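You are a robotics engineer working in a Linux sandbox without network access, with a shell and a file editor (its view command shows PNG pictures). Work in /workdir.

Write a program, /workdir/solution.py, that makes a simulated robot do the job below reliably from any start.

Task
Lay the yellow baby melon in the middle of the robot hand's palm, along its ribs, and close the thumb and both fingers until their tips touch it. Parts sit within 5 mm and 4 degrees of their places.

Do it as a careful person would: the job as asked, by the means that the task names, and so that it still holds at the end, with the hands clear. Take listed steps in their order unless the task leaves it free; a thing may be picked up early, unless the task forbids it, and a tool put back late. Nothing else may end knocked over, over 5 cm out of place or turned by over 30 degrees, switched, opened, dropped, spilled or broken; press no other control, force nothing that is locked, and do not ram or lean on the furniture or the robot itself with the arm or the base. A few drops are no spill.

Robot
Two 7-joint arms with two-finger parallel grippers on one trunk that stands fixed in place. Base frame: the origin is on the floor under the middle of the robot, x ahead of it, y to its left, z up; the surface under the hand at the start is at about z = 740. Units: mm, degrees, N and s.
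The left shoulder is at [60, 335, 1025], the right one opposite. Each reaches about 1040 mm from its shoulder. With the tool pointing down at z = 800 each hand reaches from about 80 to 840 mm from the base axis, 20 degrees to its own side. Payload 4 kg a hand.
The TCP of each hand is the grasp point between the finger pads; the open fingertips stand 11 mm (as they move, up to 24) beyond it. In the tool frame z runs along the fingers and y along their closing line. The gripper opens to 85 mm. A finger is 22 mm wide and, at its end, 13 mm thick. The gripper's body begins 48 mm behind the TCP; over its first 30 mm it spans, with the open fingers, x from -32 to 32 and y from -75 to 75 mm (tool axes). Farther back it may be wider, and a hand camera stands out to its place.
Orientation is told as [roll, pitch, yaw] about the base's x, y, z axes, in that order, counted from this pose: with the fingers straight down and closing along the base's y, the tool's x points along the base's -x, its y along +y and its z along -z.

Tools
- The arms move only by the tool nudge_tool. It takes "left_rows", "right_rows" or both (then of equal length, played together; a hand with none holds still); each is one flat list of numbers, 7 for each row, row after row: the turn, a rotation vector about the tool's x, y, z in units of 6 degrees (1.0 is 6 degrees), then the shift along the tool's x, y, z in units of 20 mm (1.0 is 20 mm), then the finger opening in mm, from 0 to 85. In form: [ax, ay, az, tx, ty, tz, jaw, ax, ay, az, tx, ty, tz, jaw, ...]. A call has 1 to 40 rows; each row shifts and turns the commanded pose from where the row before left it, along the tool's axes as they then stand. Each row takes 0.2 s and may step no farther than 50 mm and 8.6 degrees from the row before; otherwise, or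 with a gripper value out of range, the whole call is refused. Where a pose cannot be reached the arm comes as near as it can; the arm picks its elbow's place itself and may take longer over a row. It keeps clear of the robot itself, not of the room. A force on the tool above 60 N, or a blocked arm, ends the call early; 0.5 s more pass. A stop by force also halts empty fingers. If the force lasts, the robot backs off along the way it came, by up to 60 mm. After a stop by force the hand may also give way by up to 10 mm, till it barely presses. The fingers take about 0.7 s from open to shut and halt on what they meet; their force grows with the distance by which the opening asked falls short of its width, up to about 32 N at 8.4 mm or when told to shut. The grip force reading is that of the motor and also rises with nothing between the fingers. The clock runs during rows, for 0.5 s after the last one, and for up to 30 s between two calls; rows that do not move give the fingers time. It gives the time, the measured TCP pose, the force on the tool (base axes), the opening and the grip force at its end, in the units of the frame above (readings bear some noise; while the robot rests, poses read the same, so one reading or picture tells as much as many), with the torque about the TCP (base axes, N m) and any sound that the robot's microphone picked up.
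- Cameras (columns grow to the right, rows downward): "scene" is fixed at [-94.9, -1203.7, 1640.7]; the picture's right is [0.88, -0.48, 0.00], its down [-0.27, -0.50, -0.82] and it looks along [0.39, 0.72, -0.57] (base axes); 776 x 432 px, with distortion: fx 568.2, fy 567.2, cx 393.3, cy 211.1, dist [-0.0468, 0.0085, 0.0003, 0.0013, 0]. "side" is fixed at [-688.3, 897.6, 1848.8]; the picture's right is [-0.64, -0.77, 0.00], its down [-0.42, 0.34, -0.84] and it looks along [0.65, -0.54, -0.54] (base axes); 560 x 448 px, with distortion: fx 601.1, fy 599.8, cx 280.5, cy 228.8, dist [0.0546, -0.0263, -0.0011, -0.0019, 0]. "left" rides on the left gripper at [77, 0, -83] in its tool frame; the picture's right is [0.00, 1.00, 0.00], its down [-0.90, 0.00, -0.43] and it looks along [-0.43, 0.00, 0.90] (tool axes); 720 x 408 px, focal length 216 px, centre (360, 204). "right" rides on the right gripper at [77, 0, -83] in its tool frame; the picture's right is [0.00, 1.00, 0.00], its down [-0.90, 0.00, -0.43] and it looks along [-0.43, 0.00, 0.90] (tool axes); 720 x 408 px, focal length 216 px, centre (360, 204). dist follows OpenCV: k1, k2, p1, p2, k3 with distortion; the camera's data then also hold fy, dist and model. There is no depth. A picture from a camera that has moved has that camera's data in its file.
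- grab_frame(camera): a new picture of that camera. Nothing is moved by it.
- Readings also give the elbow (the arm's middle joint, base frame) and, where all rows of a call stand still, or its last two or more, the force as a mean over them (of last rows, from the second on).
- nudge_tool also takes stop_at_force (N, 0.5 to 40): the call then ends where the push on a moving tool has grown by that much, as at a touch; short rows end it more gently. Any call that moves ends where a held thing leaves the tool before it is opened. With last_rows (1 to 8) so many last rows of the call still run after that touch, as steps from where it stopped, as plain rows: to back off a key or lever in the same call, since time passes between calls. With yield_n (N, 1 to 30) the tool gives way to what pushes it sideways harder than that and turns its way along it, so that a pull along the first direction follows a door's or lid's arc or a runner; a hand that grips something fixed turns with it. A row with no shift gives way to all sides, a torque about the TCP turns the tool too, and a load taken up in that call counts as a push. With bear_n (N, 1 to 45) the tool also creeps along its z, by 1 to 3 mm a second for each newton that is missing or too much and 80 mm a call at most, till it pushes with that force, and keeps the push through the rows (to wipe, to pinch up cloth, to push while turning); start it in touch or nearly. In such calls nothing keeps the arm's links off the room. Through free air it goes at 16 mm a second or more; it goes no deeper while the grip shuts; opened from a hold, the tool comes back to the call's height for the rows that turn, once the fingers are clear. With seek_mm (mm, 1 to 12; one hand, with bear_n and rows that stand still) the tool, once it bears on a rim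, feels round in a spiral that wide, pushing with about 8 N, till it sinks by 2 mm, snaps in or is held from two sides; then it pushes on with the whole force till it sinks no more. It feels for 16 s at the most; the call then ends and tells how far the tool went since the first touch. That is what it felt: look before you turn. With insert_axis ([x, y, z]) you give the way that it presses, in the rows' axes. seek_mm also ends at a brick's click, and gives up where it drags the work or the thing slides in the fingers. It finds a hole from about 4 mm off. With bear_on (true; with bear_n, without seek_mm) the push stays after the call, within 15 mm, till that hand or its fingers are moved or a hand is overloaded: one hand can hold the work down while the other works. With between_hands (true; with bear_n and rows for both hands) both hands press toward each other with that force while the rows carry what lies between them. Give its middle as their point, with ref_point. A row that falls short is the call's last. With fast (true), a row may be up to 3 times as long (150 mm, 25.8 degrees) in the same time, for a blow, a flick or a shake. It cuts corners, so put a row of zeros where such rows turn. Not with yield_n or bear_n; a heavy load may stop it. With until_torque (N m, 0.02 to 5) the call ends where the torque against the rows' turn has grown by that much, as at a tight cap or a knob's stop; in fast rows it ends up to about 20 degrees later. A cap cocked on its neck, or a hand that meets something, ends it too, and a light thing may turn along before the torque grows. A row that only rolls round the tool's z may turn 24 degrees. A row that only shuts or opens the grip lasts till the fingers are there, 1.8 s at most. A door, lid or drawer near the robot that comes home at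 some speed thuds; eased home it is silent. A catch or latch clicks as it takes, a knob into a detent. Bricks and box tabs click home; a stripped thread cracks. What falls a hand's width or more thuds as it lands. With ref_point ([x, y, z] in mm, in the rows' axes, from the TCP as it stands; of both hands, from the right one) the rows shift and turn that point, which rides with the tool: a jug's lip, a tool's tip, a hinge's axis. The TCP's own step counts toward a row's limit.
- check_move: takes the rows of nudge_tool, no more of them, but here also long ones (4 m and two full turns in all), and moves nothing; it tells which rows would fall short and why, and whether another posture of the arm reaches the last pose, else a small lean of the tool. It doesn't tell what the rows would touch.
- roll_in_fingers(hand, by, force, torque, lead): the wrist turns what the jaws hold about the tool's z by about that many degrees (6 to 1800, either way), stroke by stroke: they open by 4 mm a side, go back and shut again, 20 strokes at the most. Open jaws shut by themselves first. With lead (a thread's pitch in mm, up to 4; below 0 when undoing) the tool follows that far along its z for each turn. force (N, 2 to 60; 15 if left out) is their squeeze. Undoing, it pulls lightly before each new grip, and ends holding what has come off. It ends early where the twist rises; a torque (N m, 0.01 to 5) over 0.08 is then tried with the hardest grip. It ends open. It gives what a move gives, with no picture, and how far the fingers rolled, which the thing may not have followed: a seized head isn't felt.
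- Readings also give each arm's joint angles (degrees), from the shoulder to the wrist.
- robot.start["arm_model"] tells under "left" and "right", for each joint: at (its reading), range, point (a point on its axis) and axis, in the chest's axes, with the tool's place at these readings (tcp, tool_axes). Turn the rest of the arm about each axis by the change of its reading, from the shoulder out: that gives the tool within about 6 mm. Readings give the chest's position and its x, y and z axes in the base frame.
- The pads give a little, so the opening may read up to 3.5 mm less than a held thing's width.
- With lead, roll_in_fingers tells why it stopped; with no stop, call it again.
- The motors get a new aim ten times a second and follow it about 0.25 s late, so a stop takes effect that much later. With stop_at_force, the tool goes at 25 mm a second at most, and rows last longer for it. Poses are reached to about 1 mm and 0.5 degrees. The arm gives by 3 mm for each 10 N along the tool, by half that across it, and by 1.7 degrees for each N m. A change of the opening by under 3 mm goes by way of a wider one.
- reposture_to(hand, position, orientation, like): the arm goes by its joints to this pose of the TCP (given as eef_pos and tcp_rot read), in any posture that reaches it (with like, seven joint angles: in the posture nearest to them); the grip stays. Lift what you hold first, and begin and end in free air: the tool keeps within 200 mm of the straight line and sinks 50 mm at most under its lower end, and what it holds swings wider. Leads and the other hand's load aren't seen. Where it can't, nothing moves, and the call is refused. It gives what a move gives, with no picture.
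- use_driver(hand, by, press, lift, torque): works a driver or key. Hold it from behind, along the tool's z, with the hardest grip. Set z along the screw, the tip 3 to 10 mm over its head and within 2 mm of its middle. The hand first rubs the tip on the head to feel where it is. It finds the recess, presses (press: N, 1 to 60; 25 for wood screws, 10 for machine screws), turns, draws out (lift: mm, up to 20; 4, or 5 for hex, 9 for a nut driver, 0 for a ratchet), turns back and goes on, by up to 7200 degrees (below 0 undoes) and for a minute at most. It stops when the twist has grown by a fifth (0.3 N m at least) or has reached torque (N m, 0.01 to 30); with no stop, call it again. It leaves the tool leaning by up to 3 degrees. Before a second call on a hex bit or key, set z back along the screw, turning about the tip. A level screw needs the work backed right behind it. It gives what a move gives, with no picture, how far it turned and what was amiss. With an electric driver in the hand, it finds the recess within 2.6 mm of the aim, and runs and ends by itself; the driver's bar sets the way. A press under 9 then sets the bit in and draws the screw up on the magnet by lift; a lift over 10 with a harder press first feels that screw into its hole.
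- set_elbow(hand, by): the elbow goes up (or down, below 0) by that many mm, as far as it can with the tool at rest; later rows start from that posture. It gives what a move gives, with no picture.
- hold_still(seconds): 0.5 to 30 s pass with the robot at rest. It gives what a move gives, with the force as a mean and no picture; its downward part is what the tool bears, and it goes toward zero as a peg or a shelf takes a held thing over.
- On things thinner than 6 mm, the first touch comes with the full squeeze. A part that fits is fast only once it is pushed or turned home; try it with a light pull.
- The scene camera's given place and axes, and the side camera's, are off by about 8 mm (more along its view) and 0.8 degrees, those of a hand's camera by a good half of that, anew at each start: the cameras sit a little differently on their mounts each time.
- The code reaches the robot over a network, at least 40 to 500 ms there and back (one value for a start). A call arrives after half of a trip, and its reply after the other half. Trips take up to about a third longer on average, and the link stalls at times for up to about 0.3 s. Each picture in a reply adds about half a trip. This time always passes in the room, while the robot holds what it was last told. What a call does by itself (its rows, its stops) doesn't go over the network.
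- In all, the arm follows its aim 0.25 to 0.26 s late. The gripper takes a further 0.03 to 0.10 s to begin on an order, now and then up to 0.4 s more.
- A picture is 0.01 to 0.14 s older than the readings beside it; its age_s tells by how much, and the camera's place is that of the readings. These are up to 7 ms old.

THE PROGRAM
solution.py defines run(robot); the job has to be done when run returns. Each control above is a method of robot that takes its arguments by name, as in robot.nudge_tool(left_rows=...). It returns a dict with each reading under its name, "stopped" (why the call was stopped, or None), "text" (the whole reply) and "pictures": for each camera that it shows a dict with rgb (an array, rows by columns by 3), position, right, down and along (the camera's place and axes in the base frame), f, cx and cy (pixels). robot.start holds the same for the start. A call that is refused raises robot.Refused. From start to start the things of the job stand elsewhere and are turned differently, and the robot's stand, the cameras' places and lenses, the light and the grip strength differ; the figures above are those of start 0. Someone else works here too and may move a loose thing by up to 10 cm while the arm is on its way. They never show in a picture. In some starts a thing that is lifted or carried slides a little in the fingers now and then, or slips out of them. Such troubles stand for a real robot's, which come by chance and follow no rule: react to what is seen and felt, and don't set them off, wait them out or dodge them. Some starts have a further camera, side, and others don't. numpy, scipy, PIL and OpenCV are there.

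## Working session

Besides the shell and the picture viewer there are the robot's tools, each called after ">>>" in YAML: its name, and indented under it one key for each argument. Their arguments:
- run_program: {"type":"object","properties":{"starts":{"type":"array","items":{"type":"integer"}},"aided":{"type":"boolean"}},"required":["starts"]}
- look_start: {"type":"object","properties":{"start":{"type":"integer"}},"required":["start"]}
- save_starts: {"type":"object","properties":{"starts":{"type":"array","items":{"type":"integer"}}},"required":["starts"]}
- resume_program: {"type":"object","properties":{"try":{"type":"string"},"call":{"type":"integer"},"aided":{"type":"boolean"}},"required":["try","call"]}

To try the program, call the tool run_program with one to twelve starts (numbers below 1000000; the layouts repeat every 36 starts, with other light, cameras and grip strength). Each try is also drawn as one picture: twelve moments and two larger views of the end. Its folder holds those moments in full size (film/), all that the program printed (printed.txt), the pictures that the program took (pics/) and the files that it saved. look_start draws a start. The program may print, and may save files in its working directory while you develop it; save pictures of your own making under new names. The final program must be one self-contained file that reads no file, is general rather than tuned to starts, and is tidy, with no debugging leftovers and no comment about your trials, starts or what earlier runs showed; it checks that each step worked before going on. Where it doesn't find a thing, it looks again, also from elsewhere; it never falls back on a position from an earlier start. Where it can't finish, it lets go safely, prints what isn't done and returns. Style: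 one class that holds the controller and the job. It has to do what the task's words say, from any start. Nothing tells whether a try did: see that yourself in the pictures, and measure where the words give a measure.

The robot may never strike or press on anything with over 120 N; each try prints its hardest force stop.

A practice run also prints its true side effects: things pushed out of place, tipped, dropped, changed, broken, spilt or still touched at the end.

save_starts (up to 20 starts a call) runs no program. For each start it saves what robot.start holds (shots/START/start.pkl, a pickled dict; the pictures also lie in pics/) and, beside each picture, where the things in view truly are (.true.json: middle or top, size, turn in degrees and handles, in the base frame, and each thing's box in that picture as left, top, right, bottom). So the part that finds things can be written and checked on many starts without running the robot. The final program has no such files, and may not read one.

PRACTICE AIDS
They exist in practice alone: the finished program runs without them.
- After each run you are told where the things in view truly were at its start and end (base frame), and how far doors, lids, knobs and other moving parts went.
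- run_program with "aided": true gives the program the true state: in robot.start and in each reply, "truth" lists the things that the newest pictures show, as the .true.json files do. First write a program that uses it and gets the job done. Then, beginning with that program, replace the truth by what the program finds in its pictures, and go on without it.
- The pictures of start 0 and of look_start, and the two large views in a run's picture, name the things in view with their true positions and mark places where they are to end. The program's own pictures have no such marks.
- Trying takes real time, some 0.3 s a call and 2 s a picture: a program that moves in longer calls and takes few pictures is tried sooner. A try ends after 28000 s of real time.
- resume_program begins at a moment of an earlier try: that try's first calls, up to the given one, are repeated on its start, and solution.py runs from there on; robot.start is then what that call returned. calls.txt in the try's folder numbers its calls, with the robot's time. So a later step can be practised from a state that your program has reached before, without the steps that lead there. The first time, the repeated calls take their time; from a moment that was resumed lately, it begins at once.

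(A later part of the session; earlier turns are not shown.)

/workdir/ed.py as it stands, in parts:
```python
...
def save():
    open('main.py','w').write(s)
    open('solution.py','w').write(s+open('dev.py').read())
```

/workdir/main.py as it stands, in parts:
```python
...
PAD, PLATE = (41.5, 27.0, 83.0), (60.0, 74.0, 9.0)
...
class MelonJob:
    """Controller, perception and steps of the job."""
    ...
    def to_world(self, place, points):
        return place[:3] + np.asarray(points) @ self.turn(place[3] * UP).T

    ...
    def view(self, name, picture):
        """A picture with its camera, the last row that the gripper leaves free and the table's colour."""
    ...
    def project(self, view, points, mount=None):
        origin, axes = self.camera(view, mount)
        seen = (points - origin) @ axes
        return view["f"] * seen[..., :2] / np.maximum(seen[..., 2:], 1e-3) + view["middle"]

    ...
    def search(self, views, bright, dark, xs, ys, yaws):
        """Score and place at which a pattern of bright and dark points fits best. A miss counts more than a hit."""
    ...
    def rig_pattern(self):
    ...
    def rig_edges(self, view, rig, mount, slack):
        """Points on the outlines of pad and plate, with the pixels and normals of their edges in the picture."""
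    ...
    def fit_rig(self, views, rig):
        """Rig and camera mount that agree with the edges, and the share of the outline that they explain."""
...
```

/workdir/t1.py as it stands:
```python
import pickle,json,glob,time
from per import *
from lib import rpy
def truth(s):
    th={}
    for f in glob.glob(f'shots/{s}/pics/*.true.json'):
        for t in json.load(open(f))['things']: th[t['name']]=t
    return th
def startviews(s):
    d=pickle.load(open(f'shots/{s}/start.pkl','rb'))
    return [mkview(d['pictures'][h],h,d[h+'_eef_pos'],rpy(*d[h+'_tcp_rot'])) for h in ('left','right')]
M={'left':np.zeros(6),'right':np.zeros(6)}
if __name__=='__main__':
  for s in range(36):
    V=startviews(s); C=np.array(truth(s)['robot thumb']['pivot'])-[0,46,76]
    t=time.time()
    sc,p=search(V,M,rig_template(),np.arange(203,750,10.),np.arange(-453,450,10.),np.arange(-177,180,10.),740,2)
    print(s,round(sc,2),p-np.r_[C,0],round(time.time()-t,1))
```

>>> run_program:
  starts: [132,133,134,135,136,137,138,139,140,141,142,143]

```text
start 132: the program ran to its end; ended at 337 s after 169 calls; force stops 0; side effects: none; picture: runs/021_start132/film.png
truly, at the start (base frame, mm): baby melon middle [468.0, 21.0, 766.0], turned 84.0 degrees; robot back finger middle [387.0, -200.0, 826.0], turned to -0.0 degrees (shut 0.0, open 96.0); robot front finger middle [352.0, -200.0, 826.0], turned to -0.0 degrees (shut 0.0, open 96.0); leaflet middle [607.0, -377.0, 873.0], turned -83.0 degrees; robot thumb middle [370.0, -40.0, 826.0], turned to -0.0 degrees (shut 0.0, open 96.0); melon rest middle [316.0, 45.0, 744.0], turned -87.0 degrees
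truly, at the end (base frame, mm): baby melon middle [370.0, -120.0, 850.0], turned 180.0 degrees; leaflet middle [607.0, -377.0, 873.0], turned -83.0 degrees; robot front finger middle [352.0, -161.0, 851.0], turned to 81.2 degrees (shut 0.0, open 96.0); robot back finger middle [387.0, -161.0, 851.0], turned to 81.2 degrees (shut 0.0, open 96.0)
truly, parts that move: robot back finger turns from 0 (shut) to 96 (open) degrees: -0 at the start, -0 to 81.5 on the way, 81.2 at the end; robot front finger turns from 0 (shut) to 96 (open) degrees: -0 at the start, -0 to 81.3 on the way, 81.2 at the end; robot thumb turns from 0 (shut) to 96 (open) degrees: -0 at the start, -0 to 81.9 on the way, 80.5 at the end
The melon does not lie right in the palm yet.
The melon lies in the palm, and the thumb and both fingers touch it.

start 133: the program ran to its end; ended at 335 s after 142 calls; force stops 0; side effects: none; picture: runs/021_start133/film.png
truly, at the start (base frame, mm): baby melon middle [335.0, 67.0, 767.0], turned -68.0 degrees; robot back finger middle [437.0, -200.0, 826.0], turned to -0.0 degrees (shut 0.0, open 96.0); robot front finger middle [402.0, -200.0, 826.0], turned to -0.0 degrees (shut 0.0, open 96.0); robot thumb middle [420.0, -40.0, 826.0], turned to -0.0 degrees (shut 0.0, open 96.0); leaflet middle [715.0, -301.0, 873.0], turned -93.0 degrees; melon rest middle [390.0, 130.0, 744.0], turned -90.0 degrees
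truly, at the end (base frame, mm): baby melon middle [420.0, -121.0, 851.0], turned 180.0 degrees; robot front finger middle [402.0, -161.0, 851.0], turned to 80.4 degrees (shut 0.0, open 96.0); robot back finger middle [437.0, -162.0, 851.0], turned to 80.3 degrees (shut 0.0, open 96.0)
truly, parts that move: robot back finger turns from 0 (shut) to 96 (open) degrees: -0 at the start, -0 to 80.6 on the way, 80.3 at the end; robot front finger turns from 0 (shut) to 96 (open) degrees: -0 at the start, -0 to 80.6 on the way, 80.4 at the end; robot thumb turns from 0 (shut) to 96 (open) degrees: -0 at the start, -0 to 81.7 on the way, 81.2 at the end
The melon lies in the palm, and the thumb and both fingers touch it.

start 134: the program ran to its end; ended at 161 s after 80 calls; force stops 0; side effects: none; picture: runs/021_start134/film.png
truly, at the start (base frame, mm): baby melon middle [330.0, 124.0, 767.0], turned -14.0 degrees; robot back finger middle [437.0, -250.0, 826.0], turned to -0.0 degrees (shut 0.0, open 96.0); robot front finger middle [402.0, -250.0, 826.0], turned to -0.0 degrees (shut 0.0, open 96.0); robot thumb middle [420.0, -90.0, 826.0], turned to -0.0 degrees (shut 0.0, open 96.0); melon rest middle [390.0, 80.0, 744.0], turned -90.0 degrees; leaflet middle [725.0, -326.0, 873.0], turned -84.0 degrees
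truly, at the end (base frame, mm): baby melon middle [330.0, 124.0, 767.0], turned -14.0 degrees; robot front finger middle [402.0, -250.0, 826.0], turned to -0.0 degrees (shut 0.0, open 96.0); robot back finger middle [437.0, -250.0, 826.0], turned to -0.0 degrees (shut 0.0, open 96.0)
truly, parts that move: robot back finger turns from 0 (shut) to 96 (open) degrees: -0 at the start, -0 to -0 on the way, -0 at the end; robot front finger turns from 0 (shut) to 96 (open) degrees: -0 at the start, -0 to -0 on the way, -0 at the end; robot thumb turns from 0 (shut) to 96 (open) degrees: -0 at the start, -0 to -0 on the way, -0 at the end
Stopped: the robot hand was not found. Not done: lay the melon in the palm, close the thumb, close the front finger, close the back finger.

start 135: the program ran to its end; ended at 327 s after 162 calls; force stops 0; side effects: none; picture: runs/021_start135/film.png
truly, at the start (base frame, mm): baby melon middle [259.0, 143.0, 767.0], turned -97.0 degrees; robot back finger middle [387.0, -200.0, 826.0], turned to -0.0 degrees (shut 0.0, open 96.0); robot front finger middle [352.0, -200.0, 826.0], turned to -0.0 degrees (shut 0.0, open 96.0); robot thumb middle [370.0, -40.0, 826.0], turned to -0.0 degrees (shut 0.0, open 96.0); melon rest middle [340.0, 130.0, 744.0], turned -90.0 degrees
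truly, at the end (base frame, mm): baby melon middle [368.0, -120.0, 851.0], turned -179.0 degrees; robot front finger middle [352.0, -161.0, 851.0], turned to 80.5 degrees (shut 0.0, open 96.0); robot back finger middle [387.0, -161.0, 851.0], turned to 81.2 degrees (shut 0.0, open 96.0)
truly, parts that move: robot back finger turns from 0 (shut) to 96 (open) degrees: -0 at the start, -0 to 81.3 on the way, 81.2 at the end; robot front finger turns from 0 (shut) to 96 (open) degrees: -0 at the start, -0 to 80.6 on the way, 80.5 at the end; robot thumb turns from 0 (shut) to 96 (open) degrees: -0 at the start, -0 to 80.5 on the way, 80.3 at the end
The melon is not where it was.
The melon lies in the palm, and the thumb and both fingers touch it.

start 136: the program ran to its end; ended at 285 s after 140 calls; force stops 0; side effects: none; picture: runs/021_start136/film.png
truly, at the start (base frame, mm): baby melon middle [300.0, 162.0, 767.0], turned -97.0 degrees; robot front finger middle [403.0, -250.0, 826.0], turned to -0.0 degrees (shut 0.0, open 96.0); robot back finger middle [438.0, -250.0, 826.0], turned to -0.0 degrees (shut 0.0, open 96.0); robot thumb middle [420.0, -90.0, 826.0], turned to -0.0 degrees (shut 0.0, open 96.0); melon rest middle [390.0, 80.0, 744.0], turned -90.0 degrees; leaflet middle [623.0, -364.0, 873.0], turned -79.0 degrees
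truly, at the end (base frame, mm): baby melon middle [420.0, -169.0, 851.0], turned -180.0 degrees; robot front finger middle [403.0, -211.0, 851.0], turned to 81.2 degrees (shut 0.0, open 96.0); robot back finger middle [438.0, -211.0, 851.0], turned to 81.3 degrees (shut 0.0, open 96.0); leaflet middle [623.0, -364.0, 873.0], turned -79.0 degrees; robot thumb middle [420.0, -128.0, 851.0], turned to 80.3 degrees (shut 0.0, open 96.0)
truly, parts that move: robot front finger turns from 0 (shut) to 96 (open) degrees: -0 at the start, -0 to 81.4 on the way, 81.2 at the end; robot back finger turns from 0 (shut) to 96 (open) degrees: -0 at the start, -0 to 81.5 on the way, 81.3 at the end; robot thumb turns from 0 (shut) to 96 (open) degrees: -0 at the start, -0 to 80.4 on the way, 80.3 at the end
The melon lies in the palm, and the thumb and both fingers touch it.

start 137: the program ran to its end; ended at 278 s after 141 calls; force stops 0; side effects: none; picture: runs/021_start137/film.png
truly, at the start (base frame, mm): baby melon middle [566.0, 19.0, 767.0], turned -27.0 degrees; robot back finger middle [487.0, -250.0, 826.0], turned to -0.0 degrees (shut 0.0, open 96.0); robot front finger middle [452.0, -250.0, 826.0], turned to -0.0 degrees (shut 0.0, open 96.0); robot thumb middle [470.0, -90.0, 826.0], turned to -0.0 degrees (shut 0.0, open 96.0); melon rest middle [440.0, 80.0, 744.0], turned -90.0 degrees; leaflet middle [724.0, -320.0, 873.0], turned -110.0 degrees
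truly, at the end (base frame, mm): baby melon middle [469.0, -171.0, 851.0], turned 1.0 degrees; robot front finger middle [452.0, -212.0, 851.0], turned to 80.2 degrees (shut 0.0, open 96.0); robot back finger middle [487.0, -211.0, 851.0], turned to 81.0 degrees (shut 0.0, open 96.0); robot thumb middle [470.0, -129.0, 851.0], turned to 81.1 degrees (shut 0.0, open 96.0)
truly, parts that move: robot back finger turns from 0 (shut) to 96 (open) degrees: -0 at the start, -0 to 81.1 on the way, 81 at the end; robot front finger turns from 0 (shut) to 96 (open) degrees: -0 at the start, -0 to 80.3 on the way, 80.2 at the end; robot thumb turns from 0 (shut) to 96 (open) degrees: -0 at the start, -0 to 81.3 on the way, 81.1 at the end
The melon lies in the palm, and the thumb and both fingers touch it.

start 138: the program ran to its end; ended at 389 s after 187 calls; force stops 0; side effects: none; picture: runs/021_start138/film.png
truly, at the start (base frame, mm): baby melon middle [356.0, 114.0, 767.0], turned -110.0 degrees; robot back finger middle [437.0, -100.0, 826.0], turned to -0.0 degrees (shut 0.0, open 96.0); robot front finger middle [402.0, -100.0, 826.0], turned to -0.0 degrees (shut 0.0, open 96.0); leaflet middle [703.0, -161.0, 873.0], turned -72.0 degrees; robot thumb middle [420.0, 60.0, 826.0], turned to -0.0 degrees (shut 0.0, open 96.0); melon rest middle [390.0, 230.0, 744.0], turned -90.0 degrees
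truly, at the end (base frame, mm): baby melon middle [420.0, -20.0, 850.0], turned 180.0 degrees; melon rest middle [390.0, 230.0, 744.0], turned -90.0 degrees
truly, parts that move: robot back finger turns from 0 (shut) to 96 (open) degrees: -0 at the start, -0 to 81.1 on the way, 81 at the end; robot front finger turns from 0 (shut) to 96 (open) degrees: -0 at the start, -0 to 81 on the way, 81 at the end; robot thumb turns from 0 (shut) to 96 (open) degrees: -0 at the start, -0 to 81 on the way, 80.7 at the end
The melon is not where it was.
The melon does not lie right in the palm yet.
The melon lies in the palm, and the thumb and both fingers touch it.

start 139: the program ran to its end; ended at 282 s after 139 calls; force stops 0; side effects: none; picture: runs/021_start139/film.png
truly, at the start (base frame, mm): baby melon middle [486.0, 306.0, 767.0], turned 66.0 degrees; robot back finger middle [437.0, -100.0, 826.0], turned to -0.0 degrees (shut 0.0, open 96.0); robot front finger middle [402.0, -100.0, 826.0], turned to -0.0 degrees (shut 0.0, open 96.0); robot thumb middle [420.0, 60.0, 826.0], turned to -0.0 degrees (shut 0.0, open 96.0); leaflet middle [669.0, -196.0, 873.0], turned -102.0 degrees; melon rest middle [390.0, 230.0, 744.0], turned -90.0 degrees
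truly, at the end (base frame, mm): baby melon middle [419.0, -21.0, 851.0], turned 0.0 degrees; melon rest middle [390.0, 230.0, 744.0], turned -90.0 degrees
truly, parts that move: robot back finger turns from 0 (shut) to 96 (open) degrees: -0 at the start, -0 to 80.8 on the way, 80.7 at the end; robot front finger turns from 0 (shut) to 96 (open) degrees: -0 at the start, -0 to 80.3 on the way, 80.1 at the end; robot thumb turns from 0 (shut) to 96 (open) degrees: -0 at the start, -0 to 81.6 on the way, 81.2 at the end
The melon lies in the palm, and the thumb and both fingers touch it.

start 140: the program ran to its end; ended at 289 s after 140 calls; force stops 0; side effects: none; picture: runs/021_start140/film.png
truly, at the start (base frame, mm): baby melon middle [427.0, 160.0, 766.0], turned 148.0 degrees; robot back finger middle [437.0, -150.0, 826.0], turned to -0.0 degrees (shut 0.0, open 96.0); robot front finger middle [402.0, -150.0, 826.0], turned to -0.0 degrees (shut 0.0, open 96.0); leaflet middle [626.0, -223.0, 873.0], turned -96.0 degrees; robot thumb middle [420.0, 10.0, 826.0], turned to -0.0 degrees (shut 0.0, open 96.0); melon rest middle [325.0, 82.0, 744.0], turned -88.0 degrees
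truly, at the end (base frame, mm): baby melon middle [420.0, -69.0, 850.0], turned 179.0 degrees; robot front finger middle [402.0, -111.0, 851.0], turned to 81.5 degrees (shut 0.0, open 96.0)
truly, parts that move: robot back finger turns from 0 (shut) to 96 (open) degrees: -0 at the start, -0 to 81.3 on the way, 81.2 at the end; robot front finger turns from 0 (shut) to 96 (open) degrees: -0 at the start, -0 to 81.6 on the way, 81.5 at the end; robot thumb turns from 0 (shut) to 96 (open) degrees: -0 at the start, -0 to 80.8 on the way, 80.3 at the end
The melon lies in the palm, and the thumb and both fingers touch it.

start 141: the program ran to its end; ended at 280 s after 140 calls; force stops 0; side effects: none; picture: runs/021_start141/film.png
truly, at the start (base frame, mm): baby melon middle [501.0, 95.0, 767.0], turned -56.0 degrees; robot back finger middle [387.0, -250.0, 826.0], turned to -0.0 degrees (shut 0.0, open 96.0); robot front finger middle [352.0, -250.0, 826.0], turned to -0.0 degrees (shut 0.0, open 96.0); robot thumb middle [370.0, -90.0, 826.0], turned to -0.0 degrees (shut 0.0, open 96.0); leaflet middle [620.0, -469.0, 873.0], turned -103.0 degrees; melon rest middle [340.0, 80.0, 744.0], turned -90.0 degrees
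truly, at the end (base frame, mm): baby melon middle [369.0, -170.0, 851.0], turned 0.0 degrees; robot front finger middle [352.0, -211.0, 851.0], turned to 80.5 degrees (shut 0.0, open 96.0); robot back finger middle [387.0, -211.0, 851.0], turned to 80.8 degrees (shut 0.0, open 96.0); leaflet middle [620.0, -469.0, 873.0], turned -103.0 degrees; robot thumb middle [370.0, -129.0, 851.0], turned to 81.0 degrees (shut 0.0, open 96.0)
truly, parts that move: robot back finger turns from 0 (shut) to 96 (open) degrees: -0 at the start, -0 to 81.1 on the way, 80.8 at the end; robot front finger turns from 0 (shut) to 96 (open) degrees: -0 at the start, -0 to 80.7 on the way, 80.5 at the end; robot thumb turns from 0 (shut) to 96 (open) degrees: -0 at the start, -0 to 81 on the way, 81 at the end
The melon lies in the palm, and the thumb and both fingers touch it.

start 142: the program ran to its end; ended at 357 s after 162 calls; force stops 0; side effects: none; picture: runs/021_start142/film.png
truly, at the start (base frame, mm): baby melon middle [629.0, 39.0, 767.0], turned -128.0 degrees; robot back finger middle [487.0, -200.0, 826.0], turned to -0.0 degrees (shut 0.0, open 96.0); robot front finger middle [452.0, -200.0, 826.0], turned to -0.0 degrees (shut 0.0, open 96.0); melon rest middle [440.0, 130.0, 744.0], turned -90.0 degrees; robot thumb middle [470.0, -40.0, 826.0], turned to -0.0 degrees (shut 0.0, open 96.0); leaflet middle [726.0, -297.0, 873.0], turned -72.0 degrees
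truly, at the end (base frame, mm): baby melon middle [471.0, -121.0, 851.0], turned -180.0 degrees; robot front finger middle [452.0, -161.0, 851.0], turned to 80.6 degrees (shut 0.0, open 96.0); robot back finger middle [487.0, -162.0, 851.0], turned to 80.3 degrees (shut 0.0, open 96.0)
truly, parts that move: robot back finger turns from 0 (shut) to 96 (open) degrees: -0 at the start, -0 to 80.5 on the way, 80.3 at the end; robot front finger turns from 0 (shut) to 96 (open) degrees: -0 at the start, -0 to 80.6 on the way, 80.6 at the end; robot thumb turns from 0 (shut) to 96 (open) degrees: -0 at the start, -0 to 81.6 on the way, 81.1 at the end
The melon slipped out of the fingers.
The melon lies in the palm, and the thumb and both fingers touch it.

start 143: the program ran to its end; ended at 358 s after 190 calls; force stops 0; side effects: none; picture: runs/021_start143/film.png
truly, at the start (base frame, mm): baby melon middle [672.0, 35.0, 766.0], turned 49.0 degrees; robot back finger middle [487.0, -200.0, 826.0], turned to -0.0 degrees (shut 0.0, open 96.0); robot front finger middle [452.0, -200.0, 826.0], turned to -0.0 degrees (shut 0.0, open 96.0); robot thumb middle [470.0, -40.0, 826.0], turned to -0.0 degrees (shut 0.0, open 96.0); melon rest middle [567.0, 82.0, 744.0], turned -78.0 degrees; leaflet middle [707.0, -419.0, 873.0], turned -89.0 degrees
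truly, at the end (base frame, mm): baby melon middle [469.0, -120.0, 850.0], turned 0.0 degrees; robot front finger middle [452.0, -161.0, 851.0], turned to 80.7 degrees (shut 0.0, open 96.0); robot back finger middle [487.0, -161.0, 851.0], turned to 80.9 degrees (shut 0.0, open 96.0)
truly, parts that move: robot back finger turns from 0 (shut) to 96 (open) degrees: -0 at the start, -0 to 81 on the way, 80.9 at the end; robot front finger turns from 0 (shut) to 96 (open) degrees: -0 at the start, -0 to 80.7 on the way, 80.7 at the end; robot thumb turns from 0 (shut) to 96 (open) degrees: -0 at the start, -0 to 81.1 on the way, 80.6 at the end
The melon does not lie right in the palm yet.
The melon does not lie right in the palm yet.
The melon lies in the palm, and the thumb and both fingers touch it.
```

```bash
cd /workdir && ls runs/021_start134/pics | grep png | tr '\n' ' '; python - <<'E'
import glob
from PIL import Image, ImageDraw
fs=sorted(f for f in glob.glob('runs/021_start134/pics/*.png') if 'scene' not in f and 'side' not in f)
W,H=480,272
im=Image.new('RGB',(W*4,H*((len(fs)+3)//4)))
for i,f in enumerate(fs):
    t=Image.open(f).convert('RGB').resize((W,H)); ImageDraw.Draw(t).text((4,4),f.split('/')[-1],fill=(255,0,0)); im.paste(t,(W*(i%4),H*(i//4)))
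im.save('m134.png'); print(im.size)
E
cat o1.py; cat runs/021_start134/pics/006_left.json
```

```text
000_left.png 000_right.png 000_scene.png 000_side.png 006_left.png 015_right.png 022_right.png 026_right.png 030_right.png 033_right.png 037_right.png 040_right.png 047_left.png 050_left.png 054_left.png 058_left.png 064_right.png 068_right.png 071_right.png 075_right.png 079_right.png 082_right.png 086_right.png 089_right.png 093_right.png 096_right.png (1920, 1632)
import pickle,time,types,sys,numpy as np
from t1 import truth
from main import *
np.set_printoptions(suppress=True,precision=2,linewidth=200)
def job(s):
    return MelonJob(types.SimpleNamespace(start=pickle.load(open(f'shots/{s}/start.pkl','rb'))))
if __name__=='__main__':
  for s in range(36):
    j=job(s); T=truth(s); t=time.time()
    sc=[]; o=j.search
    def w(*a):
        r=o(*a); sc.append(r); return r
    j.search=w
    j.find_leaflet(); L=T.get('leaflet')
    spots=sorted([(round(b,2),v['name'],(p-T['baby melon']['centre']).round().tolist()[:2]) for v in j.first_views for b,p in j.sightings(v)])
    print(s,round(sc[0][0],2),sc[0][1]-np.r_[L['centre'][:2],740,L['yaw']] if L else ('?',sc[0][1]),round(time.time()-t,1),spots)
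{"position": [327.5, 484.2, 1212.1], "right": [-0.4936, -0.8697, -0.0008], "down": [-0.7914, 0.4496, -0.4143], "along": [0.3606, -0.2038, -0.9102], "f": 216.1, "cx": 360.0, "cy": 204.0, "age_s": 0.116}
```

View /workdir/m134.png

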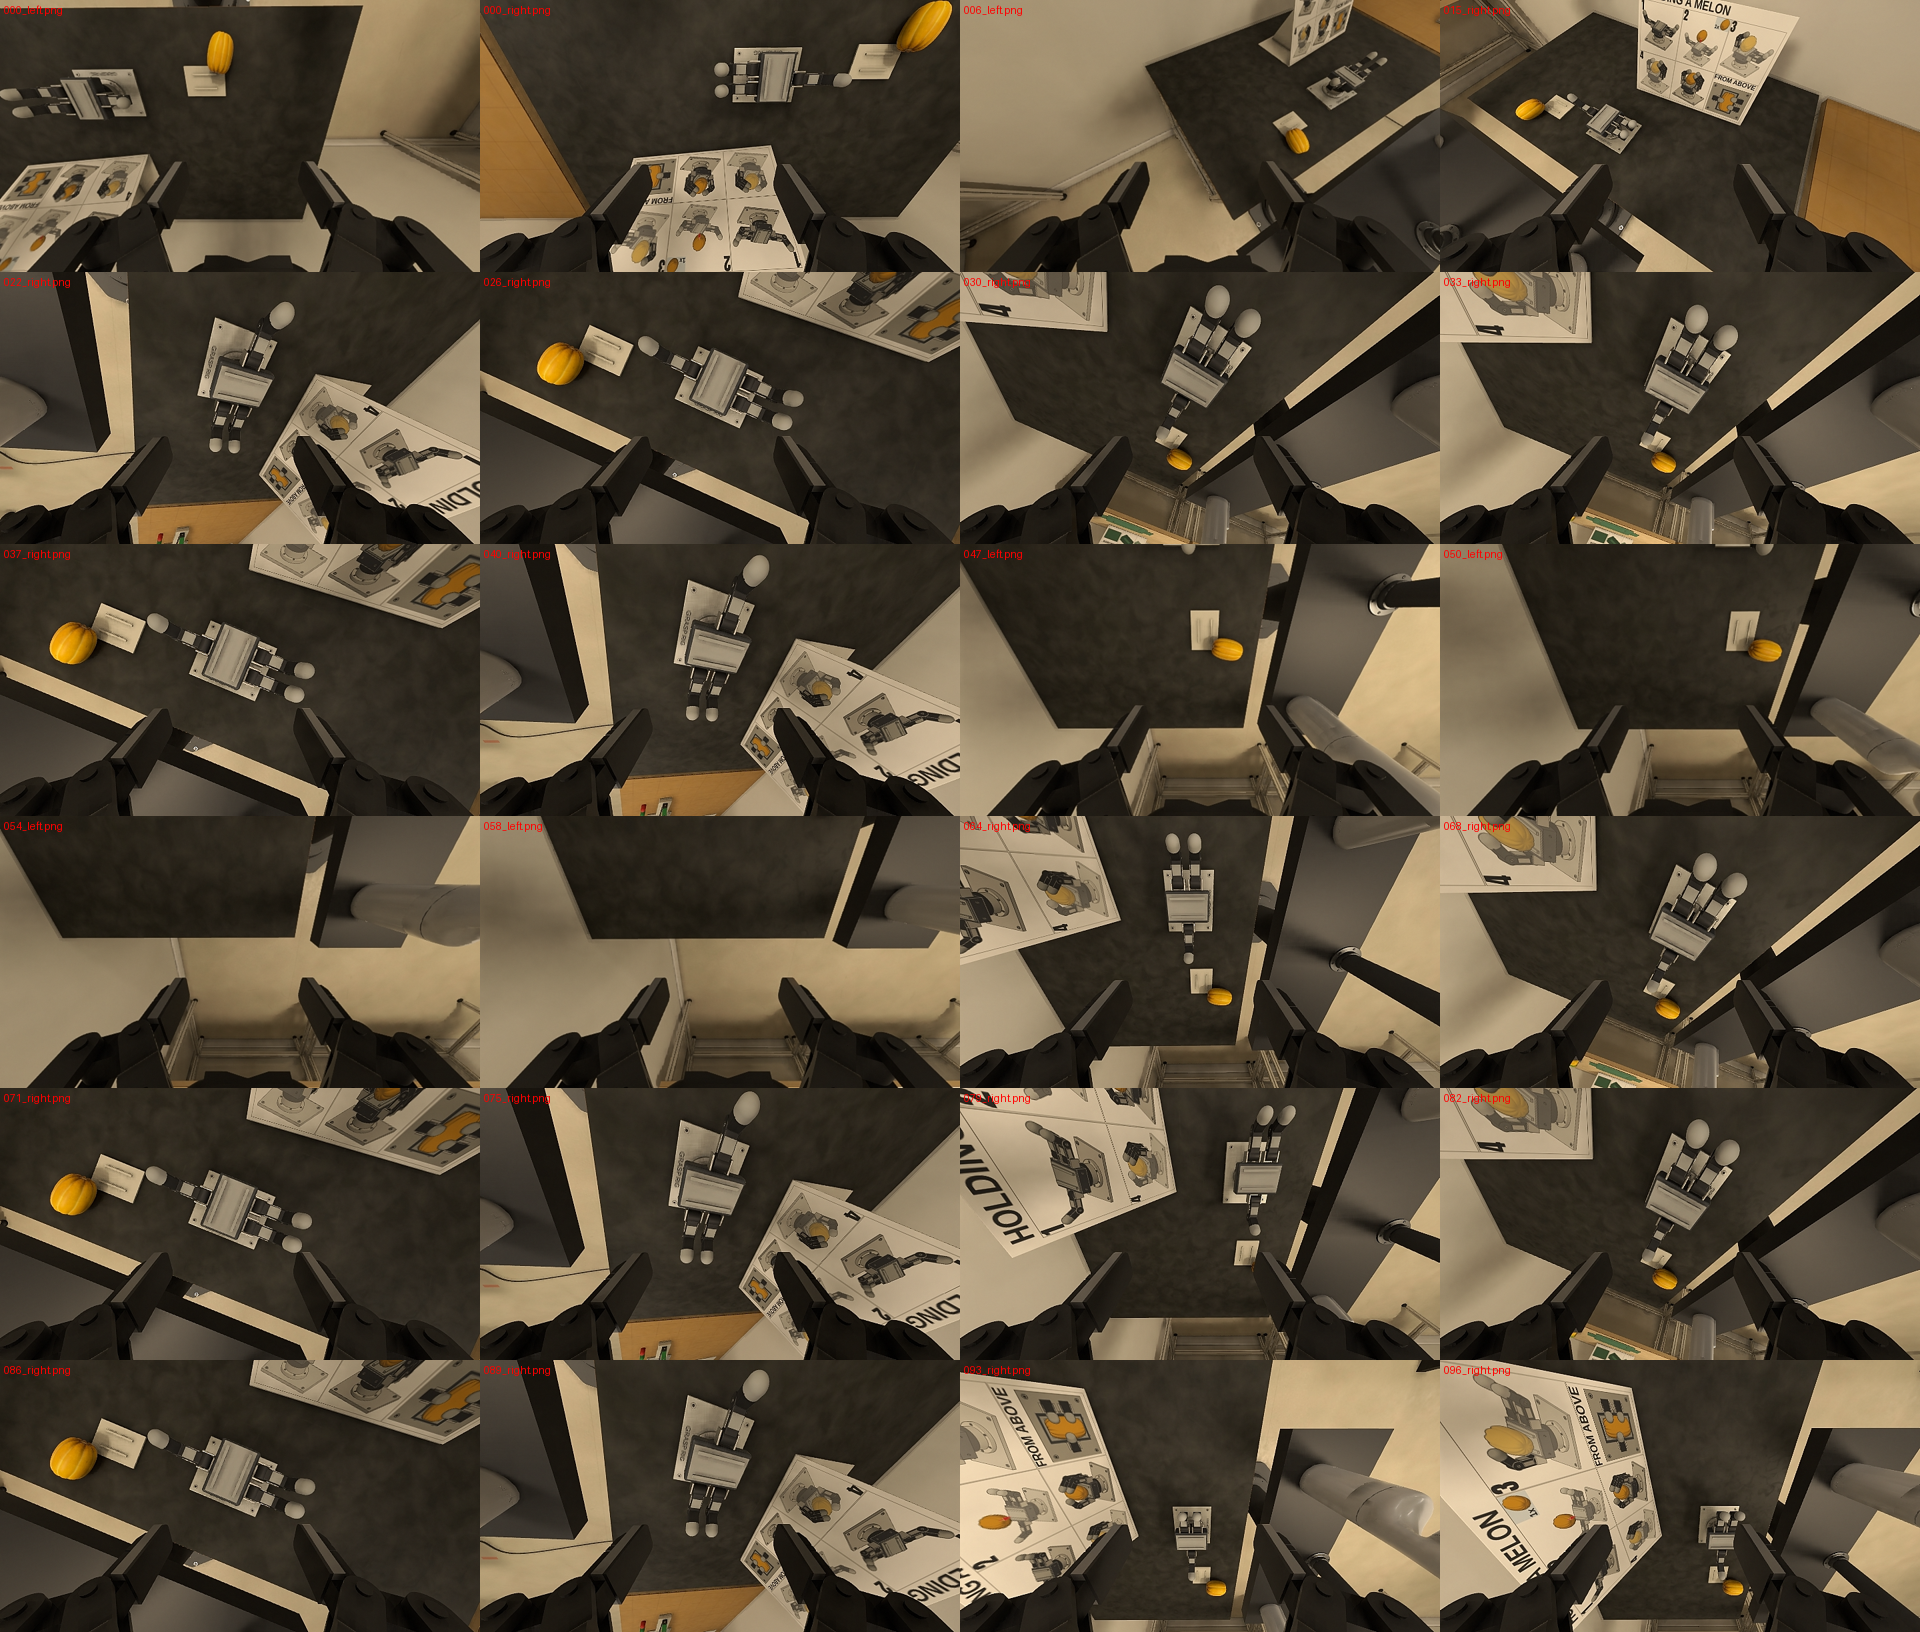

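```bash
cd /workdir && cat > o14.py <<'E'
import json,sys,glob,pickle,types,numpy as np,cv2
from PIL import Image
from main import *
np.set_printoptions(suppress=True,precision=2,linewidth=200)
J=MelonJob(types.SimpleNamespace(start=pickle.load(open('shots/0/start.pkl','rb'))))
CAM=np.array([[0,1,0],[-0.90,0,-0.43],[-0.43,0,0.90]]); CAM=(CAM/norm(CAM,axis=1,keepdims=True)).T
def load(f,j=None):
    j=j or J
    d=json.load(open(f[:-4]+'.json')); d['rgb']=np.array(Image.open(f).convert('RGB')); h=f[:-4].split('_')[-1]
    A=np.array([d['right'],d['down'],d['along']]).T; R=A@CAM.T; p=np.array(d['position'])-R@[77,0,-83]
    j.pose=lambda hand:(p,R)
    return j.view(h,d)
def draw(j,views,rig,mount,name,slack=0):
    ims=[]
    for v in views:
        im=cv2.resize(v['rgb'].astype(np.uint8),None,fx=3,fy=3,interpolation=cv2.INTER_CUBIC)
        pts,px,nr,n=j.rig_edges(v,rig,mount,slack)
        for (x,y,z) in (PAD,PLATE):
            q=(j.project(v,j.to_world(rig,[[x,y,z],[-x,y,z],[-x,-y,z],[x,-y,z]]),mount)*3+1)
            cv2.polylines(im,[np.rint(q*16).astype(np.int32)],True,(0,255,0),1,cv2.LINE_AA,4)
        for q in px: cv2.circle(im,tuple(np.rint(q*3+1).astype(int).tolist()),2,(255,0,0),-1)
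        c=np.rint(j.project(v,j.to_world(rig,[0,0,50]),mount)*3).astype(int)
        ims.append(np.pad(im,((400,400),(400,400),(0,0)))[c[1]+100:c[1]+700,c[0]+100:c[0]+700]); print(len(pts),n)
    Image.fromarray(np.hstack(ims)).save(name)
if __name__=='__main__':
    d='runs/021_start134/pics/'
    for k,tri in enumerate((['022','026','030'],['033','037','040'],['068','071','075'],['082','086','089'])):
        views=[load(d+t+'_right.png') for t in tri]
        near=np.arange(-18,19,3)
        s,r=J.search(views,*J.rig_pattern(),420+near,-170+near,[f+a for f in (0,180) for a in range(-12,13)])
        rig,mount,share=J.fit_rig(views,r); print(round(s,2),r,rig,mount,share,[v['table'] for v in views][0])
        print('  from truth',J.fit_rig(views,np.array([420.,-170,740,0])))
        if k==0: draw(J,views,rig,mount,'d134.png')
E
python o14.py
```

```text
0.82 [ 420. -170.  740.    3.] [ 416.2  -164.35  735.22    0.21] [-0.2   0.25  0.26  2.87  4.    2.29] 0.5017301038062284 [47. 42. 31.]
  from truth (array([ 415.72, -163.82,  735.95,    0.17]), array([-0.33,  0.1 ,  0.21,  3.7 ,  3.4 ,  0.9 ]), np.float64(0.45674740484429066))
69 97
71 101
39 91
0.72 [ 420. -170.  740.    2.] [ 415.26 -162.79  735.27   -0.08] [-0.15  0.31  0.38  2.64  4.41  1.28] 0.49480968858131485 [50. 44. 33.]
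  from truth (array([ 415.22, -162.73,  735.3 ,   -0.09]), array([-0.16,  0.3 ,  0.38,  2.66,  4.39,  1.13]), np.float64(0.4793103448275862))
0.74 [ 420. -167.  740.    1.] [ 419.71 -170.46  740.89    0.34] [-0.23  0.11 -0.04  4.75  2.01 18.87] 0.9540636042402827 [49. 43. 32.]
  from truth (array([ 418.5 , -169.48,  734.83,    0.24]), array([-0.26,  0.25,  0.05,  6.02, 10.86,  4.26]), np.float64(0.5358361774744027))
0.71 [ 420. -170.  740.    2.] [ 414.71 -162.6   735.83   -0.07] [-0.27  0.22  0.32  3.16  4.01  0.43] 0.47750865051903113 [45.5 40.  29. ]
  from truth (array([ 414.96, -162.88,  735.33,   -0.03]), array([-0.17,  0.29,  0.34,  2.74,  4.58,  1.05]), np.float64(0.5121107266435986))
```

View /workdir/d134.png

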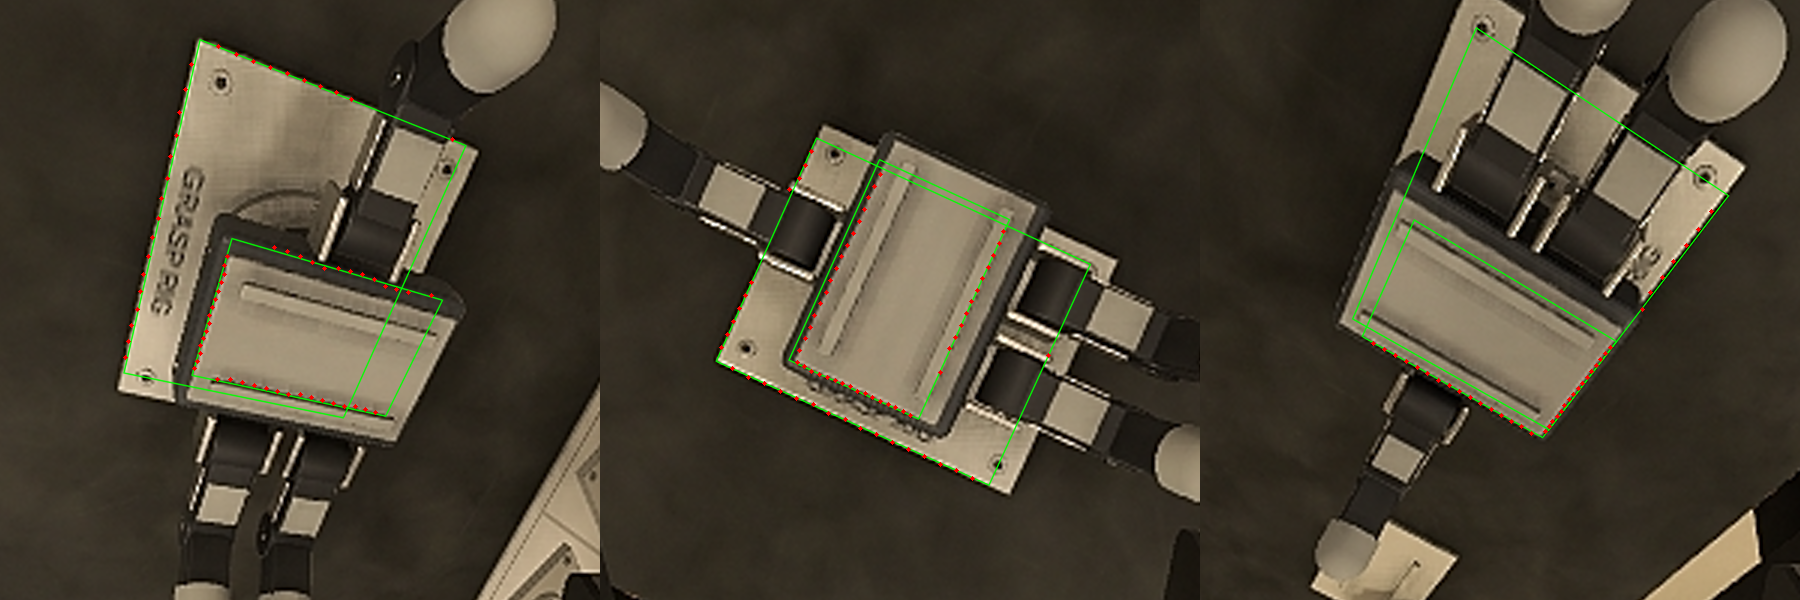

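```bash
cd /workdir && cat > o15.py <<'E'
import glob,re,numpy as np
rows=[]
for d in sorted(glob.glob('runs/0*_start*')):
    try: L=open(d+'/log.txt').read().splitlines()
    except: continue
    for l in L:
        if l.startswith('fit_rig'):
            k=re.findall(r'array\(\[([^\]]+)\]\)',l); sh=re.findall(r'([\d.]+)\)*$',l)
            try: rows.append((d[5:],eval(k[0]),eval(k[1]),float(sh[0])))
            except Exception as e: print(l)
for r in sorted(rows,key=lambda r:r[3])[:25]: print(r)
u={r[0].split('_')[1]+str(round(r[2][3])):r[2] for r in rows if r[3]>0.8}
M=np.array(list(u.values())); print(len(M),M.mean(0).round(2),M.std(0).round(2),abs(M).max(0)); print(np.sort(M[:,5]))
print(np.percentile([r[3] for r in rows],[5,10,25,50,75,100]))
E
python o15.py
```

```text
('013_start39', (370.1, -121.5, 741.0, -180.5), (-0.3, -0.1, -0.2, 0.8, -0.6, 14.0), 0.96)
('014_start64', (419.8, -170.0, 740.4, 0.3), (0.0, 0.1, -0.1, 0.9, 1.5, 4.6), 0.96)
('011_start42', (470.4, -220.2, 740.0, 0.4), (-0.1, -0.4, -0.2, 0.5, -1.2, 4.0), 0.97)
('012_start43', (370.5, -71.3, 740.6, 0.6), (0.2, 0.1, 0.1, 0.9, -1.1, -2.2), 0.97)
('013_start46', (468.8, -70.1, 741.1, -0.2), (0.1, -0.1, -0.1, -4.0, -0.6, 9.8), 0.97)
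('013_start52', (369.1, -170.3, 741.3, 0.3), (-0.3, 0.2, 0.0, 2.2, 0.6, 8.5), 0.97)
('016_start82', (469.7, -71.5, 740.7, 0.3), (0.1, -0.0, 0.1, 2.0, 2.3, 6.2), 0.97)
('011_start71', (469.3, -118.4, 740.6, -0.2), (-0.2, 0.2, 0.0, -1.2, 2.0, 4.3), 0.98)
('012_start41', (370.8, -170.1, 741.2, -0.0), (0.1, 0.1, 0.0, -5.1, -1.8, -5.6), 0.98)
('013_start37', (368.3, -70.1, 741.5, 0.1), (0.1, -0.2, -0.0, -6.9, -1.9, 2.5), 0.98)
('013_start43', (370.4, -70.1, 740.5, 0.1), (-0.3, -0.0, -0.0, 3.0, 6.8, -3.2), 0.98)
('014_start39', (370.0, -121.5, 741.3, -0.5), (-0.3, -0.1, -0.2, 1.0, -0.5, 14.5), 0.98)
('014_start56', (470.5, -70.6, 740.9, -0.1), (-0.0, -0.1, 0.0, 2.3, 1.1, 5.3), 0.98)
('015_start1', (368.7, -69.6, 740.9, -0.1), (0.0, 0.1, 0.0, -3.2, 1.0, 12.6), 0.98)
('015_start3', (370.8, -120.2, 740.5, -0.1), (-0.3, 0.2, 0.0, 1.9, -1.2, 7.8), 0.98)
('016_start78', (469.0, -220.7, 740.7, 0.2), (-0.1, -0.1, -0.1, 6.4, 0.5, -0.2), 0.98)
('016_start83', (419.5, -68.8, 740.9, -0.3), (-0.1, 0.1, -0.1, 0.7, -3.0, 0.3), 0.98)
('016_start96', (368.5, -119.5, 741.0, 0.1), (0.0, 0.1, 0.1, -1.1, -3.6, 5.8), 0.98)
('012_start38', (369.6, -120.4, 740.6, 0.2), (0.0, 0.2, 0.1, 0.4, -3.7, -4.0), 0.99)
('012_start57', (370.9, -69.8, 741.0, 0.2), (-0.2, 0.1, 0.0, 4.1, 1.4, 0.5), 0.99)
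('013_start41', (370.6, -170.0, 740.8, 0.0), (0.1, 0.2, 0.0, -5.3, -2.1, -5.2), 0.99)
('013_start48', (369.8, -121.2, 741.1, 0.1), (-0.0, 0.4, 0.3, -4.7, -2.5, 9.8), 0.99)
('013_start49', (369.4, -220.3, 739.9, 0.6), (-0.2, -0.3, -0.1, -4.3, -1.4, 6.7), 0.99)
('013_start50', (370.5, -121.2, 740.5, 0.1), (-0.1, -0.2, -0.0, -4.9, 5.3, 3.8), 0.99)
('014_start54', (420.1, -19.9, 740.5, 0.1), (0.4, -0.1, -0.1, 1.1, -2.8, -0.1), 0.99)
55 [ 0.    0.03 -0.02  0.17 -0.47  2.8 ] [0.18 0.19 0.11 3.08 2.61 4.69] [ 0.4  0.4  0.3  7.5  6.8 14.5]
[-6.8 -5.2 -5.2 -4.2 -4.  -3.2 -2.7 -2.4 -2.2 -1.6 -1.6 -1.2 -0.5 -0.4
 -0.4 -0.1  0.2  0.3  0.5  0.6  0.7  0.7  1.5  1.6  1.8  2.   2.5  2.5
  3.2  3.6  3.8  3.9  4.   4.2  4.3  4.4  4.6  5.2  5.3  5.7  5.8  6.2
  6.2  6.2  6.4  6.5  6.9  7.8  8.5  9.   9.8  9.8 12.5 12.6 14.5]
[0.97  0.974 0.98  0.99  1.    1.   ]
```

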